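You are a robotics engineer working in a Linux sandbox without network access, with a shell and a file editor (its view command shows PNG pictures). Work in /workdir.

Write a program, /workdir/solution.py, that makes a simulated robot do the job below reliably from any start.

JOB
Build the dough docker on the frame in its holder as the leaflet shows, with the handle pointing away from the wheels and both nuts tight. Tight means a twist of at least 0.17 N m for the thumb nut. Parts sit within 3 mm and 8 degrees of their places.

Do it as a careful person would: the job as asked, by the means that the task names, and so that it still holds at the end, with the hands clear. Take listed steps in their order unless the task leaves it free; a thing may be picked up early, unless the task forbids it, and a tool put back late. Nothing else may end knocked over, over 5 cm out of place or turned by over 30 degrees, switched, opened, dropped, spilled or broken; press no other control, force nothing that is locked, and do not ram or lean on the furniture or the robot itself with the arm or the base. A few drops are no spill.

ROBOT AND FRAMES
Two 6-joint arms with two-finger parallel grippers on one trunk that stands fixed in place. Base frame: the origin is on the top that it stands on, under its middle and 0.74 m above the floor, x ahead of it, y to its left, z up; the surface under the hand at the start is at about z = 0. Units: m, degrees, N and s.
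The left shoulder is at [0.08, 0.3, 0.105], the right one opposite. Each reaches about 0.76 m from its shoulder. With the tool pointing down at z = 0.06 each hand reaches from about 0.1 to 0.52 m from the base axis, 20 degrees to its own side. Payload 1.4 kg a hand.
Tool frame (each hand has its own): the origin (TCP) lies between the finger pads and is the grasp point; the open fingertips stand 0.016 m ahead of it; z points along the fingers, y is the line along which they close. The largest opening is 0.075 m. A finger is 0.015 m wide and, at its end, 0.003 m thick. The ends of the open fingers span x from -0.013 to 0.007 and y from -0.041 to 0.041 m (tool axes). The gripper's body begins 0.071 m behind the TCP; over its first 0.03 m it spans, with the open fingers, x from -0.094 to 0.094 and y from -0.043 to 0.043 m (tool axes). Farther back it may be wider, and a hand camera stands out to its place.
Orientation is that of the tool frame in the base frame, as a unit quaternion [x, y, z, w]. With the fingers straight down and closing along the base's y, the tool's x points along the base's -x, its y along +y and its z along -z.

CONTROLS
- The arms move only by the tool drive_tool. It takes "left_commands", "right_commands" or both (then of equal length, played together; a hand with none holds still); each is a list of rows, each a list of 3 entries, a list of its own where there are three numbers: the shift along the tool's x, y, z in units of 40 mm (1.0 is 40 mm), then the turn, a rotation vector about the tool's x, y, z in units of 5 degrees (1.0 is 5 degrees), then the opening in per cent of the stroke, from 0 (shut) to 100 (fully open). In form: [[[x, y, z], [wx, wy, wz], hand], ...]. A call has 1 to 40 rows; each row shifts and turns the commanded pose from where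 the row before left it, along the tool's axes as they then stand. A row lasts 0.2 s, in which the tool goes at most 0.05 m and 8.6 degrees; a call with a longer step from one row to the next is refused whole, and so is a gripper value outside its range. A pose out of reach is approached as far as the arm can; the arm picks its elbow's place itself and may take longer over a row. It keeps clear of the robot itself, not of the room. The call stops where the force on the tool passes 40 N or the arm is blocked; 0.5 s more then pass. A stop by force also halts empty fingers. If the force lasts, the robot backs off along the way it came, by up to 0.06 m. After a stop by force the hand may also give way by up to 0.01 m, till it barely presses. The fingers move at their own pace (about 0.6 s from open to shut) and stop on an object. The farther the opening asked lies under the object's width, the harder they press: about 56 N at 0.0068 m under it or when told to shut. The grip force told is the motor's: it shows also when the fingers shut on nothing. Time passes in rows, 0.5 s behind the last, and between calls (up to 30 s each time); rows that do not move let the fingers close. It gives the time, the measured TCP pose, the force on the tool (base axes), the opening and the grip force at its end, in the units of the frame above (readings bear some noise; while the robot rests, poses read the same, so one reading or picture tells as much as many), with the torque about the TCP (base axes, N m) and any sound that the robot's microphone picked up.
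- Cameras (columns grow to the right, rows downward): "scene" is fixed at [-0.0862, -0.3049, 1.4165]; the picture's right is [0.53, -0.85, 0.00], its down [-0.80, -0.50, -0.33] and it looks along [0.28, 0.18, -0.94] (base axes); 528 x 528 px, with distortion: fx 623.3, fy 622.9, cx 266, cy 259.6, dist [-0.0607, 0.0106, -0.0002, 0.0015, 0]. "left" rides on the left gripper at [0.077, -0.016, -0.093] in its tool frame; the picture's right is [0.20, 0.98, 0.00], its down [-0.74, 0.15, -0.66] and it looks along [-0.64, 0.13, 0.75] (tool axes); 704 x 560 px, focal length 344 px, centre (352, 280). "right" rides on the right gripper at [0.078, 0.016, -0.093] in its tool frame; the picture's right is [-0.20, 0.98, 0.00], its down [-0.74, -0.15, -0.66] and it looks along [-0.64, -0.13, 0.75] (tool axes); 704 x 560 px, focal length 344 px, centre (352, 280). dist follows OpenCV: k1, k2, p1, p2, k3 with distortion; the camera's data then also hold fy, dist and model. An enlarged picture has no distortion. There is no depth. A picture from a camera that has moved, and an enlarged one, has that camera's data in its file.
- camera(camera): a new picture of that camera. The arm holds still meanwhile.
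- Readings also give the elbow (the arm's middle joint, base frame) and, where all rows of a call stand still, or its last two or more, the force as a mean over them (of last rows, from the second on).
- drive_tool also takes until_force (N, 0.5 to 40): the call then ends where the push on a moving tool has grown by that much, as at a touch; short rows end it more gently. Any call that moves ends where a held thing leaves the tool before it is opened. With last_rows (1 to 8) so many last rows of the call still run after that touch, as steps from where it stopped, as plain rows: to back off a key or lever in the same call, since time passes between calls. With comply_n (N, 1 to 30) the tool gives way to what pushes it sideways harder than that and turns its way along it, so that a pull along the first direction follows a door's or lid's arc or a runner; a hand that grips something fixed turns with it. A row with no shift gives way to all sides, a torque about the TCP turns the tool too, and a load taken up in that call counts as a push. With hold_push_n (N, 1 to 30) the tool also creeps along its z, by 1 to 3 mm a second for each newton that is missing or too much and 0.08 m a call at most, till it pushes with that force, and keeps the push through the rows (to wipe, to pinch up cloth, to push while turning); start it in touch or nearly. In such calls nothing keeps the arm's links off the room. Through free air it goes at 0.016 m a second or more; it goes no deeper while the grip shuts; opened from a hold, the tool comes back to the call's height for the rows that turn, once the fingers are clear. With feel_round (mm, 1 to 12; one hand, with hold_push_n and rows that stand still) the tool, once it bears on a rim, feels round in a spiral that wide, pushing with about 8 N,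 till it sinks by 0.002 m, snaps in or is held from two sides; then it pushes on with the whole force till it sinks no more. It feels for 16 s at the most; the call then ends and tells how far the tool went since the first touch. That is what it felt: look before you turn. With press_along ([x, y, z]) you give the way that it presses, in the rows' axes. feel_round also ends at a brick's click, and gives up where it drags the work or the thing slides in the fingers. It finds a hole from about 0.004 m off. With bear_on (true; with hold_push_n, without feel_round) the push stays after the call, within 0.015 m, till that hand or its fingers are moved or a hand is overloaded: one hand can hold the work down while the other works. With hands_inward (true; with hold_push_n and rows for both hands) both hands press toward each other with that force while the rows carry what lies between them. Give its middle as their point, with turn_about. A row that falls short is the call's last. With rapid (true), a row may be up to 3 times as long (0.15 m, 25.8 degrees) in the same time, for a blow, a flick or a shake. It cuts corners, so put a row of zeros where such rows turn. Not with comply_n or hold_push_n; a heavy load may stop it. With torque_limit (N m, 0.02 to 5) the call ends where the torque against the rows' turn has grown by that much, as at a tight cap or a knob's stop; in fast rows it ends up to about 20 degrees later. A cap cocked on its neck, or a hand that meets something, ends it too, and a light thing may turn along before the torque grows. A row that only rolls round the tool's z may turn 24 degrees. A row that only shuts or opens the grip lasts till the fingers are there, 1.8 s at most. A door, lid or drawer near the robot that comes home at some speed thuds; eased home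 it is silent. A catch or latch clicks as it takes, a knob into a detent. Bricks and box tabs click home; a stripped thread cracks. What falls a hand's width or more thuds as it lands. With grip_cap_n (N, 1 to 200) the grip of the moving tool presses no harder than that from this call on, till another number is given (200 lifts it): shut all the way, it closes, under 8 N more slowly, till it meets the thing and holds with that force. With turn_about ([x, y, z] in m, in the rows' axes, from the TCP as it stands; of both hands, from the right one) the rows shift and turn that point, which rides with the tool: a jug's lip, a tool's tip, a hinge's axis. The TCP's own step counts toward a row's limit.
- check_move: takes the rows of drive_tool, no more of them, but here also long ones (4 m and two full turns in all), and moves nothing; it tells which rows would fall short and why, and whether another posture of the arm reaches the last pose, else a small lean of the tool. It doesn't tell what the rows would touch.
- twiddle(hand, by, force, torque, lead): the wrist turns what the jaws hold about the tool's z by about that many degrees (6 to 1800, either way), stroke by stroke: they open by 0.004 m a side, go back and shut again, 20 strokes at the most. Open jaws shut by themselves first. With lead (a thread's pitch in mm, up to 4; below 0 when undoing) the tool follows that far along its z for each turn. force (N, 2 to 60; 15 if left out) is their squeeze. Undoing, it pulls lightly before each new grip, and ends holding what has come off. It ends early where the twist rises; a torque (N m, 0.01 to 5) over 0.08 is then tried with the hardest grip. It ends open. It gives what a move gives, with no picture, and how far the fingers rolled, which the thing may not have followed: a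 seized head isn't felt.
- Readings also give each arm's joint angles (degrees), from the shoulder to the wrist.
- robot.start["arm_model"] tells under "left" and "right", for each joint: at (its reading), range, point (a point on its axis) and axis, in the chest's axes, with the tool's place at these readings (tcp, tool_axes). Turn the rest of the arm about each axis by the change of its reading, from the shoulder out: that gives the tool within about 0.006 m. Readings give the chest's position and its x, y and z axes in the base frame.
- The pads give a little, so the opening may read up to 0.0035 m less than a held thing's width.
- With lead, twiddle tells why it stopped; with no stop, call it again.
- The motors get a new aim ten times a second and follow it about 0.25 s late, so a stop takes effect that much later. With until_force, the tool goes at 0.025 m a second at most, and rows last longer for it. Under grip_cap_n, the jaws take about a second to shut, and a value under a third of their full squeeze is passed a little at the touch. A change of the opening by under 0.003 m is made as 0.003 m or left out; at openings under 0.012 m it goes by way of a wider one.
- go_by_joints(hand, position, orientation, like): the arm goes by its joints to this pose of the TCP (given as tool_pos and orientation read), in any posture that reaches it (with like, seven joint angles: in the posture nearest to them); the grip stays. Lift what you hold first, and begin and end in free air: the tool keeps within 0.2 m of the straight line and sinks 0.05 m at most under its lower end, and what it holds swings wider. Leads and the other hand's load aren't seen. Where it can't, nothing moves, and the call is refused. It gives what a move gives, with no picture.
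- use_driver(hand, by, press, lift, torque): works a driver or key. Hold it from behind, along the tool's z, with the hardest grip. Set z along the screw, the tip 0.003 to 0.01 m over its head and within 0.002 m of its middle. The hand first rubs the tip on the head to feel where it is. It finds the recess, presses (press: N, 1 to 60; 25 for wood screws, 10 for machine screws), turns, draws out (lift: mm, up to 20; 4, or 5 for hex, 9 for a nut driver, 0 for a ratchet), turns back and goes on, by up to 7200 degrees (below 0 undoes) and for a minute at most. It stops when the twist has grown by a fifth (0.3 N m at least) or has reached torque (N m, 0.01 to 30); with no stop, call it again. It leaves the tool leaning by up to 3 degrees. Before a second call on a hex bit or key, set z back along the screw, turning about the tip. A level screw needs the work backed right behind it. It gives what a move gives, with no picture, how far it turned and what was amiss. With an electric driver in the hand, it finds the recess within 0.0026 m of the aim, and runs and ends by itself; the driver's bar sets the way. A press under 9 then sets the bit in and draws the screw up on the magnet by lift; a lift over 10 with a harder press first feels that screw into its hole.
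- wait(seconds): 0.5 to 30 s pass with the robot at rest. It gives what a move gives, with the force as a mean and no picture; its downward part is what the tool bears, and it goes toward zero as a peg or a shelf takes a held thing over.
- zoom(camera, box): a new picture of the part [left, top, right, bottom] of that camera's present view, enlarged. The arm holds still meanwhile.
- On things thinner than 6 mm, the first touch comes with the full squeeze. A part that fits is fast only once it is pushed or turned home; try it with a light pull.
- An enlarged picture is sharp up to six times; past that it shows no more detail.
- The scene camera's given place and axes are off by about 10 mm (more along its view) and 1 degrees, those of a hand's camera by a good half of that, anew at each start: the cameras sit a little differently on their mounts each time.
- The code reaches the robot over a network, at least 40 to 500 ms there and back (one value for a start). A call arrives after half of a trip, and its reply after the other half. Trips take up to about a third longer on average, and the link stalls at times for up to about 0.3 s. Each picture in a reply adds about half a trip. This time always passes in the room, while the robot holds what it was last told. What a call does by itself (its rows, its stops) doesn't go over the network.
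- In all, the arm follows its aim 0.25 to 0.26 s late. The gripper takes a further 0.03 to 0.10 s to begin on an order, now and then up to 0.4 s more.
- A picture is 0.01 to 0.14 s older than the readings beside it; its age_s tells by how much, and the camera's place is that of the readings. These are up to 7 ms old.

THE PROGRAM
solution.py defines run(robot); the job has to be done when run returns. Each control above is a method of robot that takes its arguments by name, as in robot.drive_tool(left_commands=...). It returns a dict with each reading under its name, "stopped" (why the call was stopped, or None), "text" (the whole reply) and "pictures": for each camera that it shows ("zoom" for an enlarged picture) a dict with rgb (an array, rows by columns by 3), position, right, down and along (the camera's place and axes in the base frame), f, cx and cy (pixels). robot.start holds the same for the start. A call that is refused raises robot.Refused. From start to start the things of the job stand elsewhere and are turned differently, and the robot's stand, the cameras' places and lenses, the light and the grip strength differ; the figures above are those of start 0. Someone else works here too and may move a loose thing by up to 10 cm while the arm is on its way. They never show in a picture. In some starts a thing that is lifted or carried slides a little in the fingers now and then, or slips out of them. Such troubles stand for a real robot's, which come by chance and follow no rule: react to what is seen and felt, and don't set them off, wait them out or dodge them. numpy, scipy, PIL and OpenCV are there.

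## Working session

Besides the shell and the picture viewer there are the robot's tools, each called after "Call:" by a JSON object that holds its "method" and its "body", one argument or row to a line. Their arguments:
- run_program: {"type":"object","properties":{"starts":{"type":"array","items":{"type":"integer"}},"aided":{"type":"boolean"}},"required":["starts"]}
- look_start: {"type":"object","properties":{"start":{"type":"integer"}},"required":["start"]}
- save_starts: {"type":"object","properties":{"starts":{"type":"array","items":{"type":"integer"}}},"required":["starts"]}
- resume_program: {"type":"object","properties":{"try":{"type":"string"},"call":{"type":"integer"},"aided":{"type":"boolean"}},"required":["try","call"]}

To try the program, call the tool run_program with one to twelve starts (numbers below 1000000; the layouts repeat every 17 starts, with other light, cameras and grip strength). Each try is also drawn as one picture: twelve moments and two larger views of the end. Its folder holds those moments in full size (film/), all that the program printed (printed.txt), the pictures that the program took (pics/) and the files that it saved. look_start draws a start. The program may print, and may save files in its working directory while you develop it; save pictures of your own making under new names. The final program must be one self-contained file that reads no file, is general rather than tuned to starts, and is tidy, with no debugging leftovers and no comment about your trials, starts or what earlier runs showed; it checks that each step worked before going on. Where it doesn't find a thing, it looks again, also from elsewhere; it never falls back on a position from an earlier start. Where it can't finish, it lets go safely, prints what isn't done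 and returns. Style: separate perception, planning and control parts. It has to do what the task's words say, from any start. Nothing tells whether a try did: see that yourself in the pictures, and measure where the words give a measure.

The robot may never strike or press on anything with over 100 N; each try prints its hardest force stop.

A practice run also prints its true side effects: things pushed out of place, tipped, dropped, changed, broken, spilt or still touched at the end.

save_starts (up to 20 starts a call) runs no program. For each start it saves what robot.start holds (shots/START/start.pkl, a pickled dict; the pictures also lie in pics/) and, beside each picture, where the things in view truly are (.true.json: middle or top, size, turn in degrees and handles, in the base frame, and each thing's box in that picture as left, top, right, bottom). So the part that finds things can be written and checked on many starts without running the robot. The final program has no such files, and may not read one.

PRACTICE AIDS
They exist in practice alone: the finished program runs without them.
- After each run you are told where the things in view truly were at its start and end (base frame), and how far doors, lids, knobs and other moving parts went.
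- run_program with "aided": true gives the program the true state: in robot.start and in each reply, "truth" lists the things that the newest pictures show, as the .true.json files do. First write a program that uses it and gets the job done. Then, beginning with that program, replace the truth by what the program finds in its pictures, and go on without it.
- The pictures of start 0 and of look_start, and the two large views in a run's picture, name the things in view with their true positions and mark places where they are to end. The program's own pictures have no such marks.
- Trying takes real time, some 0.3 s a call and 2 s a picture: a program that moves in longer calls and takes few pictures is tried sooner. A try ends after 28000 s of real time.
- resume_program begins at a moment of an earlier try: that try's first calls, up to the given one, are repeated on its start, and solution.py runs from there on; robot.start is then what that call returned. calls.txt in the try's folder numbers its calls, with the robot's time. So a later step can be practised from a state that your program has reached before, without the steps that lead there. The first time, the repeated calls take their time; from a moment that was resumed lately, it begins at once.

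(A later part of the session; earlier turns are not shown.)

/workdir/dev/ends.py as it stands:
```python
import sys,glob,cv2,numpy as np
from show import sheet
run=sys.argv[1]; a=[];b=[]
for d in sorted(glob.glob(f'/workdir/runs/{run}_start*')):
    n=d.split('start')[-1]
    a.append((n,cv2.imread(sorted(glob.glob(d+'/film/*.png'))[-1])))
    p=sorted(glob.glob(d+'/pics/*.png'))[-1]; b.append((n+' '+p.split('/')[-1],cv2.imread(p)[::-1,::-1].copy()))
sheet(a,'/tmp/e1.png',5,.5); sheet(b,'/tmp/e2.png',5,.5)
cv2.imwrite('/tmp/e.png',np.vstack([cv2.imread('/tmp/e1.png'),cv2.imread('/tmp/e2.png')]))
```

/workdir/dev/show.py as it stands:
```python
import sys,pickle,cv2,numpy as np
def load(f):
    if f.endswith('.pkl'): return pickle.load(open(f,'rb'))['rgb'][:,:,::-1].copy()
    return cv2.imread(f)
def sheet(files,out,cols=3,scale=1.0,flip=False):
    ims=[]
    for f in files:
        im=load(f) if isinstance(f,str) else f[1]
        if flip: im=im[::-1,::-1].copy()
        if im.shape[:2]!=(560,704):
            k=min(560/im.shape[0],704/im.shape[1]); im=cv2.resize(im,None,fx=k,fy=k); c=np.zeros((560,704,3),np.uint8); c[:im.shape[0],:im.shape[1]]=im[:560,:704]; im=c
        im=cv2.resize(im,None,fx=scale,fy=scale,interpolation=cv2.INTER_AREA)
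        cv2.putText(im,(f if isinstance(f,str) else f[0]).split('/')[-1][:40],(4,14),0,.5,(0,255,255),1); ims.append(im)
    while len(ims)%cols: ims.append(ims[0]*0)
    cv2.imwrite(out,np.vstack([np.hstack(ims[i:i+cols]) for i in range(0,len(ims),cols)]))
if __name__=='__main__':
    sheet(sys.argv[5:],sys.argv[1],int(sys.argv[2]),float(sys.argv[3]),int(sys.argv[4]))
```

Call:
{"method": "run_program", "body": {
  "starts": [189,190,191,192,193,194,195,196,197,198]
}}

```text
start 189: the program ran to its end; ended at 1325 s after 767 calls; force stops 0; side effects: none; picture: runs/042_start189/film.png
truly, at the start (base frame, m): docker wheel middle [0.209, 0.034, 0.007], turned -1.0 degrees; spacer ring middle [0.138, 0.292, 0.005], turned -110.0 degrees; docker wheel middle [0.48, 0.365, 0.007], turned -99.0 degrees; spacer ring middle [0.398, 0.061, 0.005], turned 18.0 degrees; docker wheel middle [0.348, 0.356, 0.007], turned 142.0 degrees; spacer ring middle [0.211, 0.278, 0.005], turned 140.0 degrees; docker wheel middle [0.338, 0.129, 0.007], turned -152.0 degrees; spacer ring middle [0.292, -0.027, 0.005], turned 66.0 degrees; long sleeve middle [0.454, 0.063, 0.021], turned -34.0 degrees; long sleeve middle [0.458, -0.013, 0.021], turned -161.0 degrees; docker handle middle [0.191, -0.117, 0.013], turned -165.0 degrees; top link middle [0.297, -0.265, 0.016], turned -88.0 degrees; thumb nut middle [0.423, -0.342, 0.009], turned 23.0 degrees; thumb nut middle [0.427, -0.183, 0.009], turned 138.0 degrees; docker frame middle [0.4, -0.06, 0.081], turned -90.0 degrees; leaflet middle [0.637, -0.056, 0.133], turned -89.0 degrees
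truly, at the end (base frame, m): docker wheel middle [0.4, -0.034, 0.099], turned -42.0 degrees; spacer ring middle [0.4, -0.034, 0.111], turned 160.0 degrees; docker wheel middle [0.4, -0.034, 0.028], turned -148.0 degrees; spacer ring middle [0.4, -0.034, 0.04], turned 7.0 degrees; docker wheel middle [0.4, -0.034, 0.052], turned 103.0 degrees; spacer ring middle [0.401, -0.034, 0.087], turned 50.0 degrees; docker wheel middle [0.401, -0.034, 0.076], turned -148.0 degrees; spacer ring middle [0.401, -0.034, 0.064], turned 75.0 degrees; docker wheel middle [0.4, -0.034, 0.123], turned 176.0 degrees; long sleeve middle [0.4, -0.086, 0.042], turned -5.0 degrees; long sleeve middle [0.4, -0.085, 0.111], turned -109.0 degrees; docker handle middle [0.399, -0.142, 0.077], turned -91.0 degrees; top link middle [0.4, -0.06, 0.137], turned -91.0 degrees; thumb nut middle [0.4, -0.034, 0.149], turned 98.0 degrees; thumb nut middle [0.4, -0.086, 0.149], turned -174.0 degrees
The dough docker is built, and both nuts are tight.

start 190: the program ran to its end; ended at 1160 s after 723 calls; force stops 0; side effects: none; picture: runs/042_start190/film.png
truly, at the start (base frame, m): docker wheel middle [0.345, 0.069, 0.007], turned 13.0 degrees; spacer ring middle [0.259, -0.078, 0.005], turned -25.0 degrees; docker wheel middle [0.346, 0.2, 0.007], turned 124.0 degrees; spacer ring middle [0.43, 0.272, 0.005], turned -82.0 degrees; docker wheel middle [0.383, 0.411, 0.007], turned -4.0 degrees; spacer ring middle [0.323, -0.081, 0.005], turned -42.0 degrees; docker wheel middle [0.466, 0.346, 0.007], turned -171.0 degrees; spacer ring middle [0.315, 0.36, 0.005], turned -98.0 degrees; docker wheel middle [0.596, 0.286, 0.007], turned 66.0 degrees; long sleeve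 middle [0.46, -0.436, 0.021], turned 81.0 degrees; long sleeve middle [0.406, -0.328, 0.021], turned -123.0 degrees; docker handle middle [0.234, -0.285, 0.013], turned 99.0 degrees; top link middle [0.345, -0.27, 0.016], turned -90.0 degrees; thumb nut middle [0.36, -0.159, 0.009], turned -123.0 degrees; thumb nut middle [0.306, -0.161, 0.009], turned 155.0 degrees; docker frame middle [0.45, -0.06, 0.081], turned -90.0 degrees
truly, at the end (base frame, m): docker wheel middle [0.45, -0.034, 0.076], turned -17.0 degrees; spacer ring middle [0.451, -0.034, 0.04], turned -6.0 degrees; docker wheel middle [0.45, -0.034, 0.123], turned 98.0 degrees; spacer ring middle [0.45, -0.034, 0.064], turned -124.0 degrees; docker wheel middle [0.45, -0.034, 0.099], turned -78.0 degrees; spacer ring middle [0.45, -0.034, 0.087], turned -64.0 degrees; docker wheel middle [0.451, -0.034, 0.028], turned 139.0 degrees; spacer ring middle [0.45, -0.034, 0.111], turned -151.0 degrees; docker wheel middle [0.451, -0.034, 0.052], turned 31.0 degrees; long sleeve middle [0.45, -0.086, 0.111], turned 123.0 degrees; long sleeve middle [0.45, -0.086, 0.042], turned -56.0 degrees; docker handle middle [0.449, -0.142, 0.077], turned -90.0 degrees; top link middle [0.45, -0.06, 0.137], turned -91.0 degrees; thumb nut middle [0.45, -0.086, 0.149], turned -97.0 degrees; thumb nut middle [0.45, -0.034, 0.149], turned 174.0 degrees; feed bridge middle [0.23, 0.82, 0.045], turned -93.0 degrees
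wheel on the round post, 24 mm up: the wheel is not where it was seen
The dough docker is built, and both nuts are tight.

start 191: the program ran to its end; ended at 1196 s after 761 calls; force stops 0; side effects: none; picture: runs/042_start191/film.png
truly, at the start (base frame, m): docker wheel middle [0.415, 0.285, 0.007], turned 94.0 degrees; spacer ring middle [0.31, 0.013, 0.005], turned -45.0 degrees; docker wheel middle [0.337, 0.115, 0.007], turned 60.0 degrees; spacer ring middle [0.359, -0.044, 0.005], turned 52.0 degrees; docker wheel middle [0.434, 0.374, 0.007], turned -154.0 degrees; spacer ring middle [0.266, 0.452, 0.005], turned 137.0 degrees; docker wheel middle [0.509, 0.154, 0.007], turned -4.0 degrees; spacer ring middle [0.34, 0.352, 0.005], turned 138.0 degrees; docker wheel middle [0.616, 0.253, 0.007], turned 8.0 degrees; long sleeve middle [0.403, -0.183, 0.021], turned 74.0 degrees; long sleeve middle [0.414, -0.389, 0.021], turned 77.0 degrees; docker handle middle [0.415, -0.283, 0.013], turned 74.0 degrees; top link middle [0.345, -0.22, 0.016], turned -90.0 degrees; thumb nut middle [0.349, -0.102, 0.009], turned -136.0 degrees; thumb nut middle [0.478, -0.27, 0.009], turned 3.0 degrees; docker frame middle [0.45, -0.01, 0.081], turned -90.0 degrees
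truly, at the end (base frame, m): docker wheel middle [0.45, 0.016, 0.052], turned 68.0 degrees; spacer ring middle [0.451, 0.016, 0.04], turned -35.0 degrees; docker wheel middle [0.45, 0.016, 0.123], turned 37.0 degrees; spacer ring middle [0.45, 0.016, 0.064], turned 61.0 degrees; docker wheel middle [0.45, 0.016, 0.099], turned 140.0 degrees; spacer ring middle [0.45, 0.016, 0.087], turned 66.0 degrees; docker wheel middle [0.45, 0.016, 0.076], turned -41.0 degrees; spacer ring middle [0.45, 0.016, 0.111], turned 88.0 degrees; docker wheel middle [0.451, 0.016, 0.028], turned -40.0 degrees; long sleeve middle [0.45, -0.037, 0.042], turned 130.0 degrees; long sleeve middle [0.45, -0.036, 0.111], turned 129.0 degrees; docker handle middle [0.449, -0.092, 0.077], turned -91.0 degrees; top link middle [0.45, -0.01, 0.137], turned -91.0 degrees; thumb nut middle [0.45, 0.016, 0.149], turned -127.0 degrees; thumb nut middle [0.45, -0.036, 0.149], turned 19.0 degrees
The dough docker is built, and both nuts are tight.

start 192: the program ran to its end; ended at 1291 s after 762 calls; force stops 0; side effects: none; picture: runs/042_start192/film.png
truly, at the start (base frame, m): docker wheel middle [0.326, 0.272, 0.007], turned 77.0 degrees; spacer ring middle [0.427, 0.12, 0.005], turned 160.0 degrees; docker wheel middle [0.434, 0.492, 0.007], turned 41.0 degrees; spacer ring middle [0.33, 0.177, 0.005], turned 118.0 degrees; docker wheel middle [0.194, 0.418, 0.007], turned 172.0 degrees; spacer ring middle [0.643, 0.263, 0.005], turned 160.0 degrees; docker wheel middle [0.457, 0.224, 0.007], turned -115.0 degrees; spacer ring middle [0.385, 0.215, 0.005], turned -91.0 degrees; docker wheel middle [0.633, 0.367, 0.007], turned 120.0 degrees; long sleeve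 middle [0.11, -0.19, 0.021], turned -117.0 degrees; long sleeve middle [0.395, -0.045, 0.021], turned 175.0 degrees; docker handle middle [0.435, -0.27, 0.013], turned 102.0 degrees; top link middle [0.343, -0.214, 0.016], turned -90.0 degrees; thumb nut middle [0.522, -0.191, 0.009], turned 60.0 degrees; thumb nut middle [0.424, -0.426, 0.009], turned 23.0 degrees; docker frame middle [0.45, -0.01, 0.081], turned -90.0 degrees
truly, at the end (base frame, m): docker wheel middle [0.45, 0.016, 0.076], turned 31.0 degrees; spacer ring middle [0.451, 0.016, 0.087], turned 148.0 degrees; docker wheel middle [0.45, 0.016, 0.099], turned -43.0 degrees; spacer ring middle [0.451, 0.016, 0.04], turned 107.0 degrees; docker wheel middle [0.45, 0.016, 0.123], turned 62.0 degrees; spacer ring middle [0.45, 0.016, 0.111], turned 134.0 degrees; docker wheel middle [0.45, 0.016, 0.028], turned -139.0 degrees; spacer ring middle [0.45, 0.016, 0.064], turned -112.0 degrees; docker wheel middle [0.451, 0.016, 0.052], turned 78.0 degrees; long sleeve middle [0.45, -0.036, 0.111], turned -118.0 degrees; long sleeve middle [0.449, -0.037, 0.042], turned -166.0 degrees; docker handle middle [0.448, -0.092, 0.077], turned -92.0 degrees; top link middle [0.45, -0.01, 0.137], turned -91.0 degrees; thumb nut middle [0.45, -0.036, 0.149], turned 51.0 degrees; thumb nut middle [0.45, 0.016, 0.149], turned 94.0 degrees
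The dough docker is built, and both nuts are tight.

start 193: the program ran to its end; ended at 1380 s after 745 calls; force stops 0; side effects: none; picture: runs/042_start193/film.png
truly, at the start (base frame, m): docker wheel middle [0.29, 0.108, 0.007], turned -140.0 degrees; spacer ring middle [0.281, -0.056, 0.005], turned 148.0 degrees; docker wheel middle [0.432, 0.445, 0.007], turned 169.0 degrees; spacer ring middle [0.514, 0.227, 0.005], turned 137.0 degrees; docker wheel middle [0.512, 0.136, 0.007], turned 16.0 degrees; spacer ring middle [0.436, 0.189, 0.005], turned 52.0 degrees; docker wheel middle [0.256, 0.214, 0.007], turned 80.0 degrees; spacer ring middle [0.523, 0.44, 0.005], turned -64.0 degrees; docker wheel middle [0.559, 0.322, 0.007], turned -31.0 degrees; long sleeve middle [0.422, -0.149, 0.021], turned -111.0 degrees; long sleeve middle [0.264, -0.127, 0.021], turned 58.0 degrees; docker handle middle [0.494, -0.29, 0.013], turned 174.0 degrees; top link middle [0.346, -0.212, 0.016], turned -87.0 degrees; thumb nut middle [0.383, -0.314, 0.009], turned 23.0 degrees; thumb nut middle [0.321, 0.004, 0.009], turned -167.0 degrees; docker frame middle [0.45, -0.01, 0.081], turned -90.0 degrees
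truly, at the end (base frame, m): docker wheel middle [0.45, 0.016, 0.099], turned -150.0 degrees; spacer ring middle [0.45, 0.016, 0.064], turned 167.0 degrees; docker wheel middle [0.45, 0.016, 0.076], turned 103.0 degrees; spacer ring middle [0.451, 0.016, 0.04], turned 106.0 degrees; docker wheel middle [0.45, 0.016, 0.028], turned -4.0 degrees; spacer ring middle [0.45, 0.016, 0.111], turned 30.0 degrees; docker wheel middle [0.45, 0.016, 0.123], turned 37.0 degrees; spacer ring middle [0.45, 0.016, 0.087], turned -115.0 degrees; docker wheel middle [0.45, 0.016, 0.052], turned -76.0 degrees; long sleeve middle [0.45, -0.036, 0.111], turned -112.0 degrees; long sleeve middle [0.45, -0.037, 0.042], turned 76.0 degrees; docker handle middle [0.449, -0.093, 0.077], turned -91.0 degrees; top link middle [0.45, -0.011, 0.137], turned -91.0 degrees; thumb nut middle [0.45, -0.036, 0.149], turned 73.0 degrees; thumb nut middle [0.45, 0.016, 0.149], turned -135.0 degrees
sleeve on the square post, 69 mm up: the sleeve is not where it was seen
The dough docker is built, and both nuts are tight.

start 194: the program ran to its end; ended at 1299 s after 808 calls; force stops 0; side effects: none; picture: runs/042_start194/film.png
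truly, at the start (base frame, m): docker wheel middle [0.326, -0.026, 0.007], turned -68.0 degrees; spacer ring middle [0.455, 0.113, 0.005], turned -121.0 degrees; docker wheel middle [0.303, 0.062, 0.007], turned 95.0 degrees; spacer ring middle [0.402, -0.166, 0.005], turned 108.0 degrees; docker wheel middle [0.696, 0.224, 0.007], turned 121.0 degrees; spacer ring middle [0.365, 0.243, 0.005], turned -80.0 degrees; docker wheel middle [0.478, 0.248, 0.007], turned -1.0 degrees; spacer ring middle [0.177, 0.115, 0.005], turned 168.0 degrees; docker wheel middle [0.443, 0.425, 0.007], turned 18.0 degrees; long sleeve middle [0.532, -0.004, 0.021], turned 61.0 degrees; docker handle middle [0.2, -0.032, 0.013], turned 27.0 degrees; top link middle [0.345, -0.27, 0.016], turned -90.0 degrees; thumb nut middle [0.529, -0.282, 0.009], turned -69.0 degrees; docker frame middle [0.45, -0.06, 0.081], turned -90.0 degrees; leaflet middle [0.675, -0.086, 0.133], turned -89.0 degrees
truly, at the end (base frame, m): docker wheel middle [0.451, -0.034, 0.076], turned -88.0 degrees; spacer ring middle [0.451, -0.034, 0.04], turned -142.0 degrees; docker wheel middle [0.45, -0.034, 0.099], turned 69.0 degrees; spacer ring middle [0.45, -0.034, 0.111], turned 122.0 degrees; docker wheel middle [0.45, -0.034, 0.123], turned 111.0 degrees; spacer ring middle [0.45, -0.034, 0.064], turned -116.0 degrees; docker wheel middle [0.45, -0.034, 0.028], turned -41.0 degrees; spacer ring middle [0.45, -0.034, 0.087], turned 119.0 degrees; docker wheel middle [0.451, -0.034, 0.052], turned -41.0 degrees; long sleeve middle [0.45, -0.086, 0.111], turned 99.0 degrees; long sleeve middle [0.45, -0.087, 0.042], turned 113.0 degrees; docker handle middle [0.448, -0.142, 0.077], turned -91.0 degrees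; top link middle [0.45, -0.061, 0.137], turned -91.0 degrees; thumb nut middle [0.45, -0.034, 0.149], turned -7.0 degrees; thumb nut middle [0.45, -0.086, 0.149], turned 71.0 degrees
wheel on the round post, 24 mm up: the wheel is not where it was seen
The dough docker is built, and both nuts are tight.

start 195: the program ran to its end; ended at 1318 s after 750 calls; force stops 0; side effects: none; picture: runs/042_start195/film.png
truly, at the start (base frame, m): docker wheel middle [0.263, 0.271, 0.007], turned 133.0 degrees; spacer ring middle [0.464, -0.12, 0.005], turned -1.0 degrees; docker wheel middle [0.208, 0.078, 0.007], turned -138.0 degrees; spacer ring middle [0.488, 0.136, 0.005], turned 131.0 degrees; docker wheel middle [0.321, 0.464, 0.007], turned -82.0 degrees; spacer ring middle [0.481, 0.272, 0.005], turned 62.0 degrees; docker wheel middle [0.4, 0.117, 0.007], turned -123.0 degrees; spacer ring middle [0.479, 0.194, 0.005], turned -137.0 degrees; docker wheel middle [0.299, 0.069, 0.007], turned -123.0 degrees; long sleeve middle [0.293, -0.124, 0.021], turned 105.0 degrees; long sleeve middle [0.518, -0.33, 0.021], turned 99.0 degrees; docker handle middle [0.425, -0.462, 0.013], turned -98.0 degrees; top link middle [0.348, -0.215, 0.016], turned -83.0 degrees; thumb nut middle [0.326, -0.044, 0.009], turned -114.0 degrees; thumb nut middle [0.36, -0.329, 0.009], turned -121.0 degrees; docker frame middle [0.45, -0.01, 0.081], turned -90.0 degrees
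truly, at the end (base frame, m): docker wheel middle [0.45, 0.016, 0.123], turned 70.0 degrees; spacer ring middle [0.45, 0.016, 0.111], turned -31.0 degrees; docker wheel middle [0.45, 0.016, 0.076], turned -113.0 degrees; spacer ring middle [0.45, 0.016, 0.04], turned 110.0 degrees; docker wheel middle [0.45, 0.016, 0.052], turned -149.0 degrees; spacer ring middle [0.45, 0.016, 0.064], turned 21.0 degrees; docker wheel middle [0.45, 0.016, 0.099], turned -149.0 degrees; spacer ring middle [0.45, 0.016, 0.087], turned -169.0 degrees; docker wheel middle [0.451, 0.016, 0.028], turned -112.0 degrees; long sleeve middle [0.449, -0.035, 0.111], turned 104.0 degrees; long sleeve middle [0.449, -0.036, 0.042], turned 137.0 degrees; docker handle middle [0.448, -0.091, 0.077], turned -92.0 degrees; top link middle [0.45, -0.01, 0.137], turned -91.0 degrees; thumb nut middle [0.45, 0.016, 0.149], turned -81.0 degrees; thumb nut middle [0.45, -0.036, 0.149], turned -61.0 degrees
The dough docker is built, and both nuts are tight.

start 196: the program ran to its end; ended at 1202 s after 758 calls; force stops 0; side effects: none; picture: runs/042_start196/film.png
truly, at the start (base frame, m): docker wheel middle [0.516, 0.452, 0.007], turned 69.0 degrees; spacer ring middle [0.272, 0.106, 0.005], turned -57.0 degrees; docker wheel middle [0.32, 0.04, 0.007], turned -10.0 degrees; spacer ring middle [0.384, 0.265, 0.005], turned -133.0 degrees; docker wheel middle [0.309, 0.321, 0.007], turned 159.0 degrees; spacer ring middle [0.55, 0.252, 0.005], turned -92.0 degrees; docker wheel middle [0.578, 0.169, 0.007], turned -159.0 degrees; spacer ring middle [0.488, 0.219, 0.005], turned 13.0 degrees; docker wheel middle [0.513, 0.322, 0.007], turned 68.0 degrees; long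 sleeve middle [0.525, -0.504, 0.021], turned 127.0 degrees; long sleeve middle [0.351, -0.375, 0.021], turned 78.0 degrees; docker handle middle [0.44, -0.184, 0.013], turned -130.0 degrees; top link middle [0.346, -0.221, 0.016], turned -88.0 degrees; thumb nut middle [0.269, -0.159, 0.009], turned 123.0 degrees; thumb nut middle [0.496, -0.328, 0.009], turned 58.0 degrees; docker frame middle [0.45, -0.01, 0.081], turned -90.0 degrees
truly, at the end (base frame, m): docker wheel middle [0.45, 0.016, 0.123], turned -5.0 degrees; spacer ring middle [0.45, 0.016, 0.111], turned -57.0 degrees; docker wheel middle [0.451, 0.016, 0.052], turned -4.0 degrees; spacer ring middle [0.45, 0.016, 0.064], turned -169.0 degrees; docker wheel middle [0.45, 0.016, 0.099], turned 103.0 degrees; spacer ring middle [0.45, 0.016, 0.087], turned -122.0 degrees; docker wheel middle [0.45, 0.016, 0.028], turned 175.0 degrees; spacer ring middle [0.45, 0.016, 0.04], turned -18.0 degrees; docker wheel middle [0.451, 0.016, 0.076], turned 31.0 degrees; long sleeve middle [0.45, -0.037, 0.042], turned -179.0 degrees; long sleeve middle [0.45, -0.036, 0.111], turned 137.0 degrees; docker handle middle [0.449, -0.092, 0.077], turned -91.0 degrees; top link middle [0.45, -0.011, 0.137], turned -90.0 degrees; thumb nut middle [0.45, 0.016, 0.149], turned 176.0 degrees; thumb nut middle [0.45, -0.036, 0.149], turned 97.0 degrees
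The dough docker is built, and both nuts are tight.

start 197: the program ran to its end; ended at 1201 s after 777 calls; force stops 0; side effects: none; picture: runs/042_start197/film.png
truly, at the start (base frame, m): docker wheel middle [0.377, 0.097, 0.007], turned 146.0 degrees; spacer ring middle [0.292, 0.058, 0.005], turned 99.0 degrees; docker wheel middle [0.655, 0.279, 0.007], turned 44.0 degrees; spacer ring middle [0.294, -0.052, 0.005], turned 93.0 degrees; docker wheel middle [0.363, 0.224, 0.007], turned 121.0 degrees; spacer ring middle [0.509, 0.193, 0.005], turned 108.0 degrees; docker wheel middle [0.398, 0.359, 0.007], turned -85.0 degrees; spacer ring middle [0.536, 0.114, 0.005], turned 111.0 degrees; docker wheel middle [0.269, 0.464, 0.007], turned -135.0 degrees; long sleeve middle [0.285, -0.132, 0.021], turned 138.0 degrees; long sleeve middle [0.492, -0.247, 0.021], turned -169.0 degrees; docker handle middle [0.478, -0.406, 0.013], turned 42.0 degrees; top link middle [0.345, -0.22, 0.016], turned -90.0 degrees; thumb nut middle [0.52, -0.125, 0.009], turned -92.0 degrees; thumb nut middle [0.537, -0.305, 0.009], turned -23.0 degrees; docker frame middle [0.45, -0.01, 0.081], turned -90.0 degrees
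truly, at the end (base frame, m): docker wheel middle [0.45, 0.016, 0.028], turned 140.0 degrees; spacer ring middle [0.45, 0.015, 0.111], turned 107.0 degrees; docker wheel middle [0.45, 0.016, 0.123], turned 3.0 degrees; spacer ring middle [0.451, 0.016, 0.087], turned 111.0 degrees; docker wheel middle [0.45, 0.015, 0.099], turned 103.0 degrees; spacer ring middle [0.45, 0.015, 0.064], turned 87.0 degrees; docker wheel middle [0.451, 0.016, 0.076], turned -139.0 degrees; spacer ring middle [0.45, 0.016, 0.04], turned 101.0 degrees; docker wheel middle [0.45, 0.016, 0.052], turned 149.0 degrees; long sleeve middle [0.449, -0.036, 0.111], turned 128.0 degrees; long sleeve middle [0.449, -0.036, 0.042], turned -131.0 degrees; docker handle middle [0.448, -0.093, 0.077], turned -92.0 degrees; top link middle [0.45, -0.01, 0.137], turned -91.0 degrees; thumb nut middle [0.45, -0.036, 0.149], turned -136.0 degrees; thumb nut middle [0.45, 0.016, 0.149], turned 36.0 degrees
thumb nut on the square post, 120 mm up: the hand has no room to turn the nut
The dough docker is built, and both nuts are tight.

start 198: the program ran to its end; ended at 1530 s after 844 calls; force stops 0; side effects: none; picture: runs/042_start198/film.png
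truly, at the start (base frame, m): docker wheel middle [0.446, 0.248, 0.007], turned -86.0 degrees; spacer ring middle [0.456, -0.193, 0.005], turned 97.0 degrees; docker wheel middle [0.271, 0.233, 0.007], turned 141.0 degrees; spacer ring middle [0.419, 0.113, 0.005], turned 143.0 degrees; docker wheel middle [0.125, 0.072, 0.007], turned 54.0 degrees; spacer ring middle [0.322, -0.007, 0.005], turned -146.0 degrees; docker wheel middle [0.339, 0.162, 0.007], turned -95.0 degrees; spacer ring middle [0.229, 0.148, 0.005], turned -43.0 degrees; docker wheel middle [0.239, -0.06, 0.007], turned -112.0 degrees; long sleeve middle [0.711, -0.201, 0.021], turned -121.0 degrees; long sleeve middle [0.458, -0.295, 0.021], turned -173.0 degrees; docker handle middle [0.368, -0.101, 0.013], turned 109.0 degrees; top link middle [0.541, -0.265, 0.016], turned -45.0 degrees; thumb nut middle [0.632, -0.239, 0.009], turned 42.0 degrees; thumb nut middle [0.675, -0.426, 0.009], turned 45.0 degrees; docker frame middle [0.467, -0.042, 0.081], turned -45.0 degrees
truly, at the end (base frame, m): docker wheel middle [0.448, -0.024, 0.123], turned -103.0 degrees; spacer ring middle [0.448, -0.024, 0.064], turned 112.0 degrees; docker wheel middle [0.448, -0.023, 0.028], turned 107.0 degrees; spacer ring middle [0.448, -0.024, 0.04], turned 129.0 degrees; docker wheel middle [0.448, -0.024, 0.076], turned -1.0 degrees; spacer ring middle [0.448, -0.024, 0.111], turned -137.0 degrees; docker wheel middle [0.448, -0.024, 0.052], turned -107.0 degrees; spacer ring middle [0.448, -0.024, 0.087], turned -89.0 degrees; docker wheel middle [0.448, -0.024, 0.099], turned -144.0 degrees; long sleeve middle [0.484, -0.061, 0.111], turned -105.0 degrees; long sleeve middle [0.484, -0.061, 0.042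], turned -109.0 degrees; docker handle middle [0.524, -0.101, 0.077], turned -46.0 degrees; top link middle [0.466, -0.043, 0.137], turned 135.0 degrees; thumb nut middle [0.448, -0.024, 0.149], turned 84.0 degrees; thumb nut middle [0.485, -0.061, 0.149], turned 84.0 degrees
spacer ring on the round post, 14 mm up: the spacer ring is not where it was seen
The dough docker is built, and both nuts are tight.
```

```bash
cd /workdir/dev; cmp /workdir/solution.py /workdir/dev/solution_v042.py && echo same; python3 ends.py 042; ls -la /tmp/e.png; wc -l /workdir/solution.py; python3 -m py_compile /workdir/solution.py && echo compiles; grep -nE "open\(|imread|imwrite|pickle|truth|DBG|\.save\(" /workdir/solution.py | head
```

```text
same
-rw-r--r-- 1 agent agent 2238298 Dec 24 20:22 /tmp/e.png
2687 /workdir/solution.py
compiles
```

View /tmp/e.png

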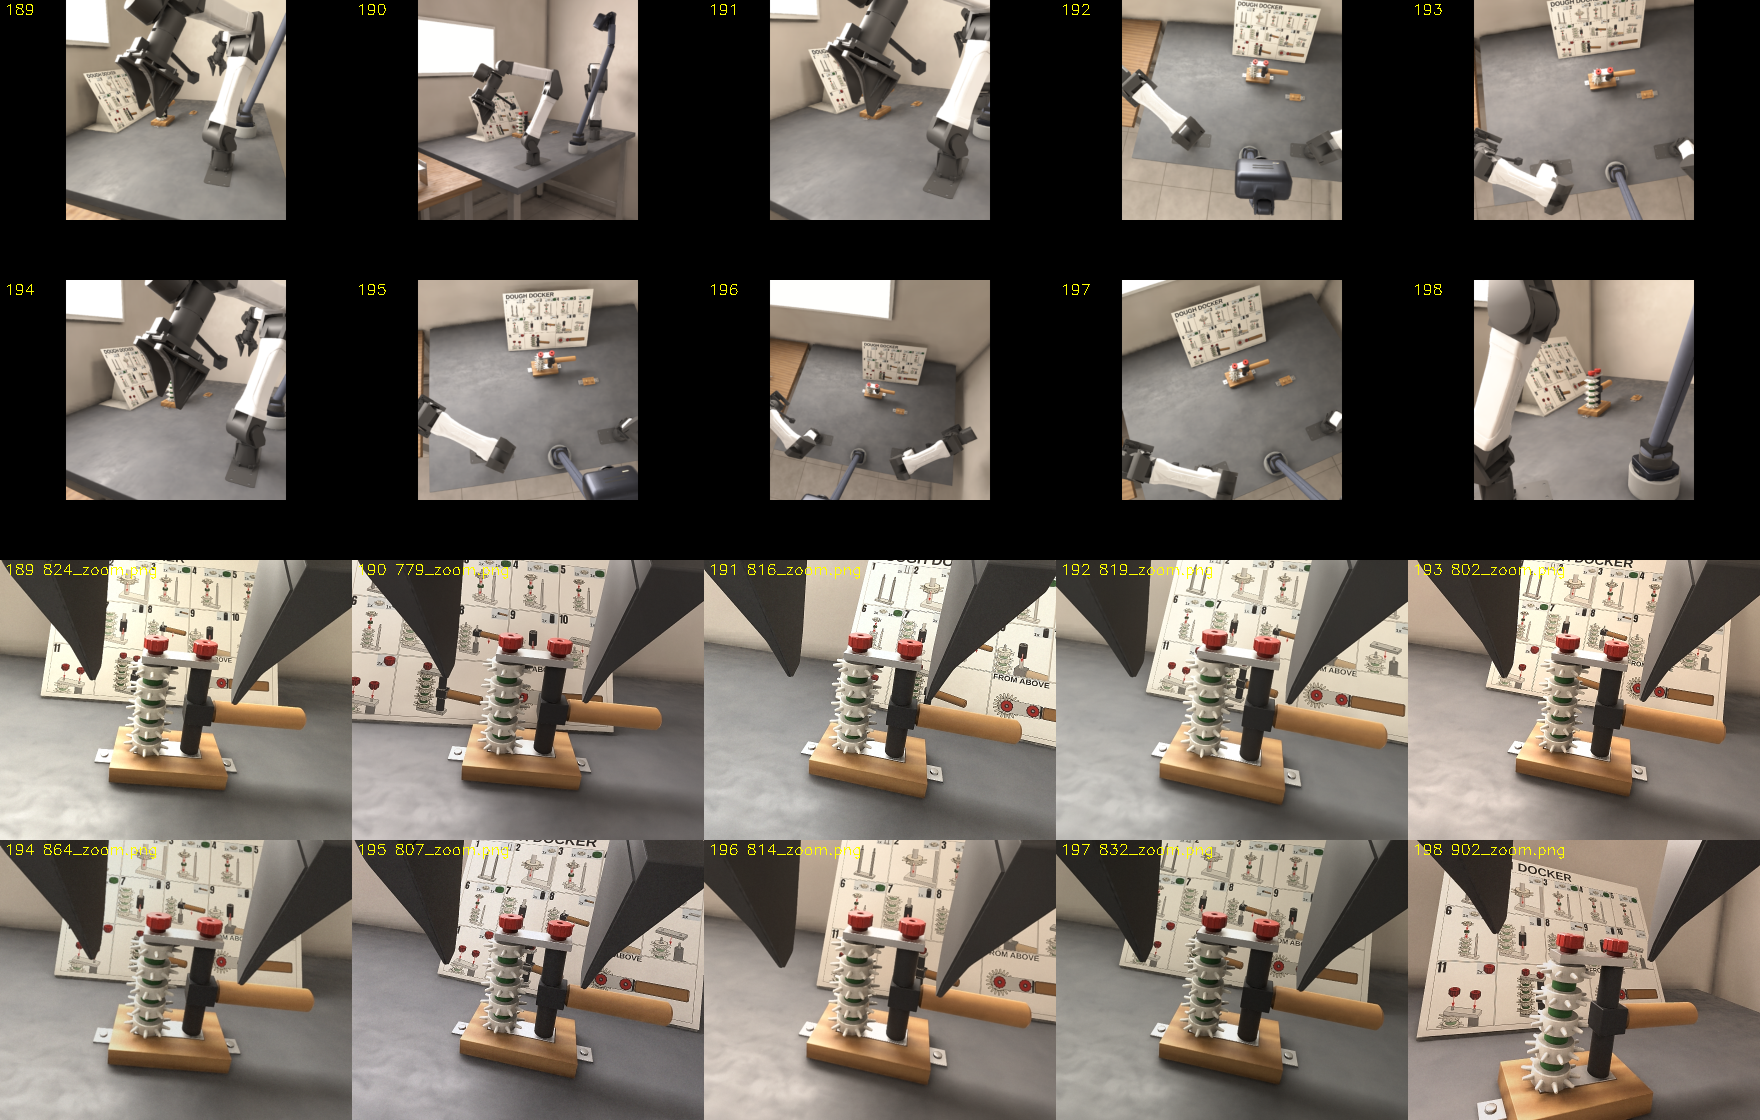

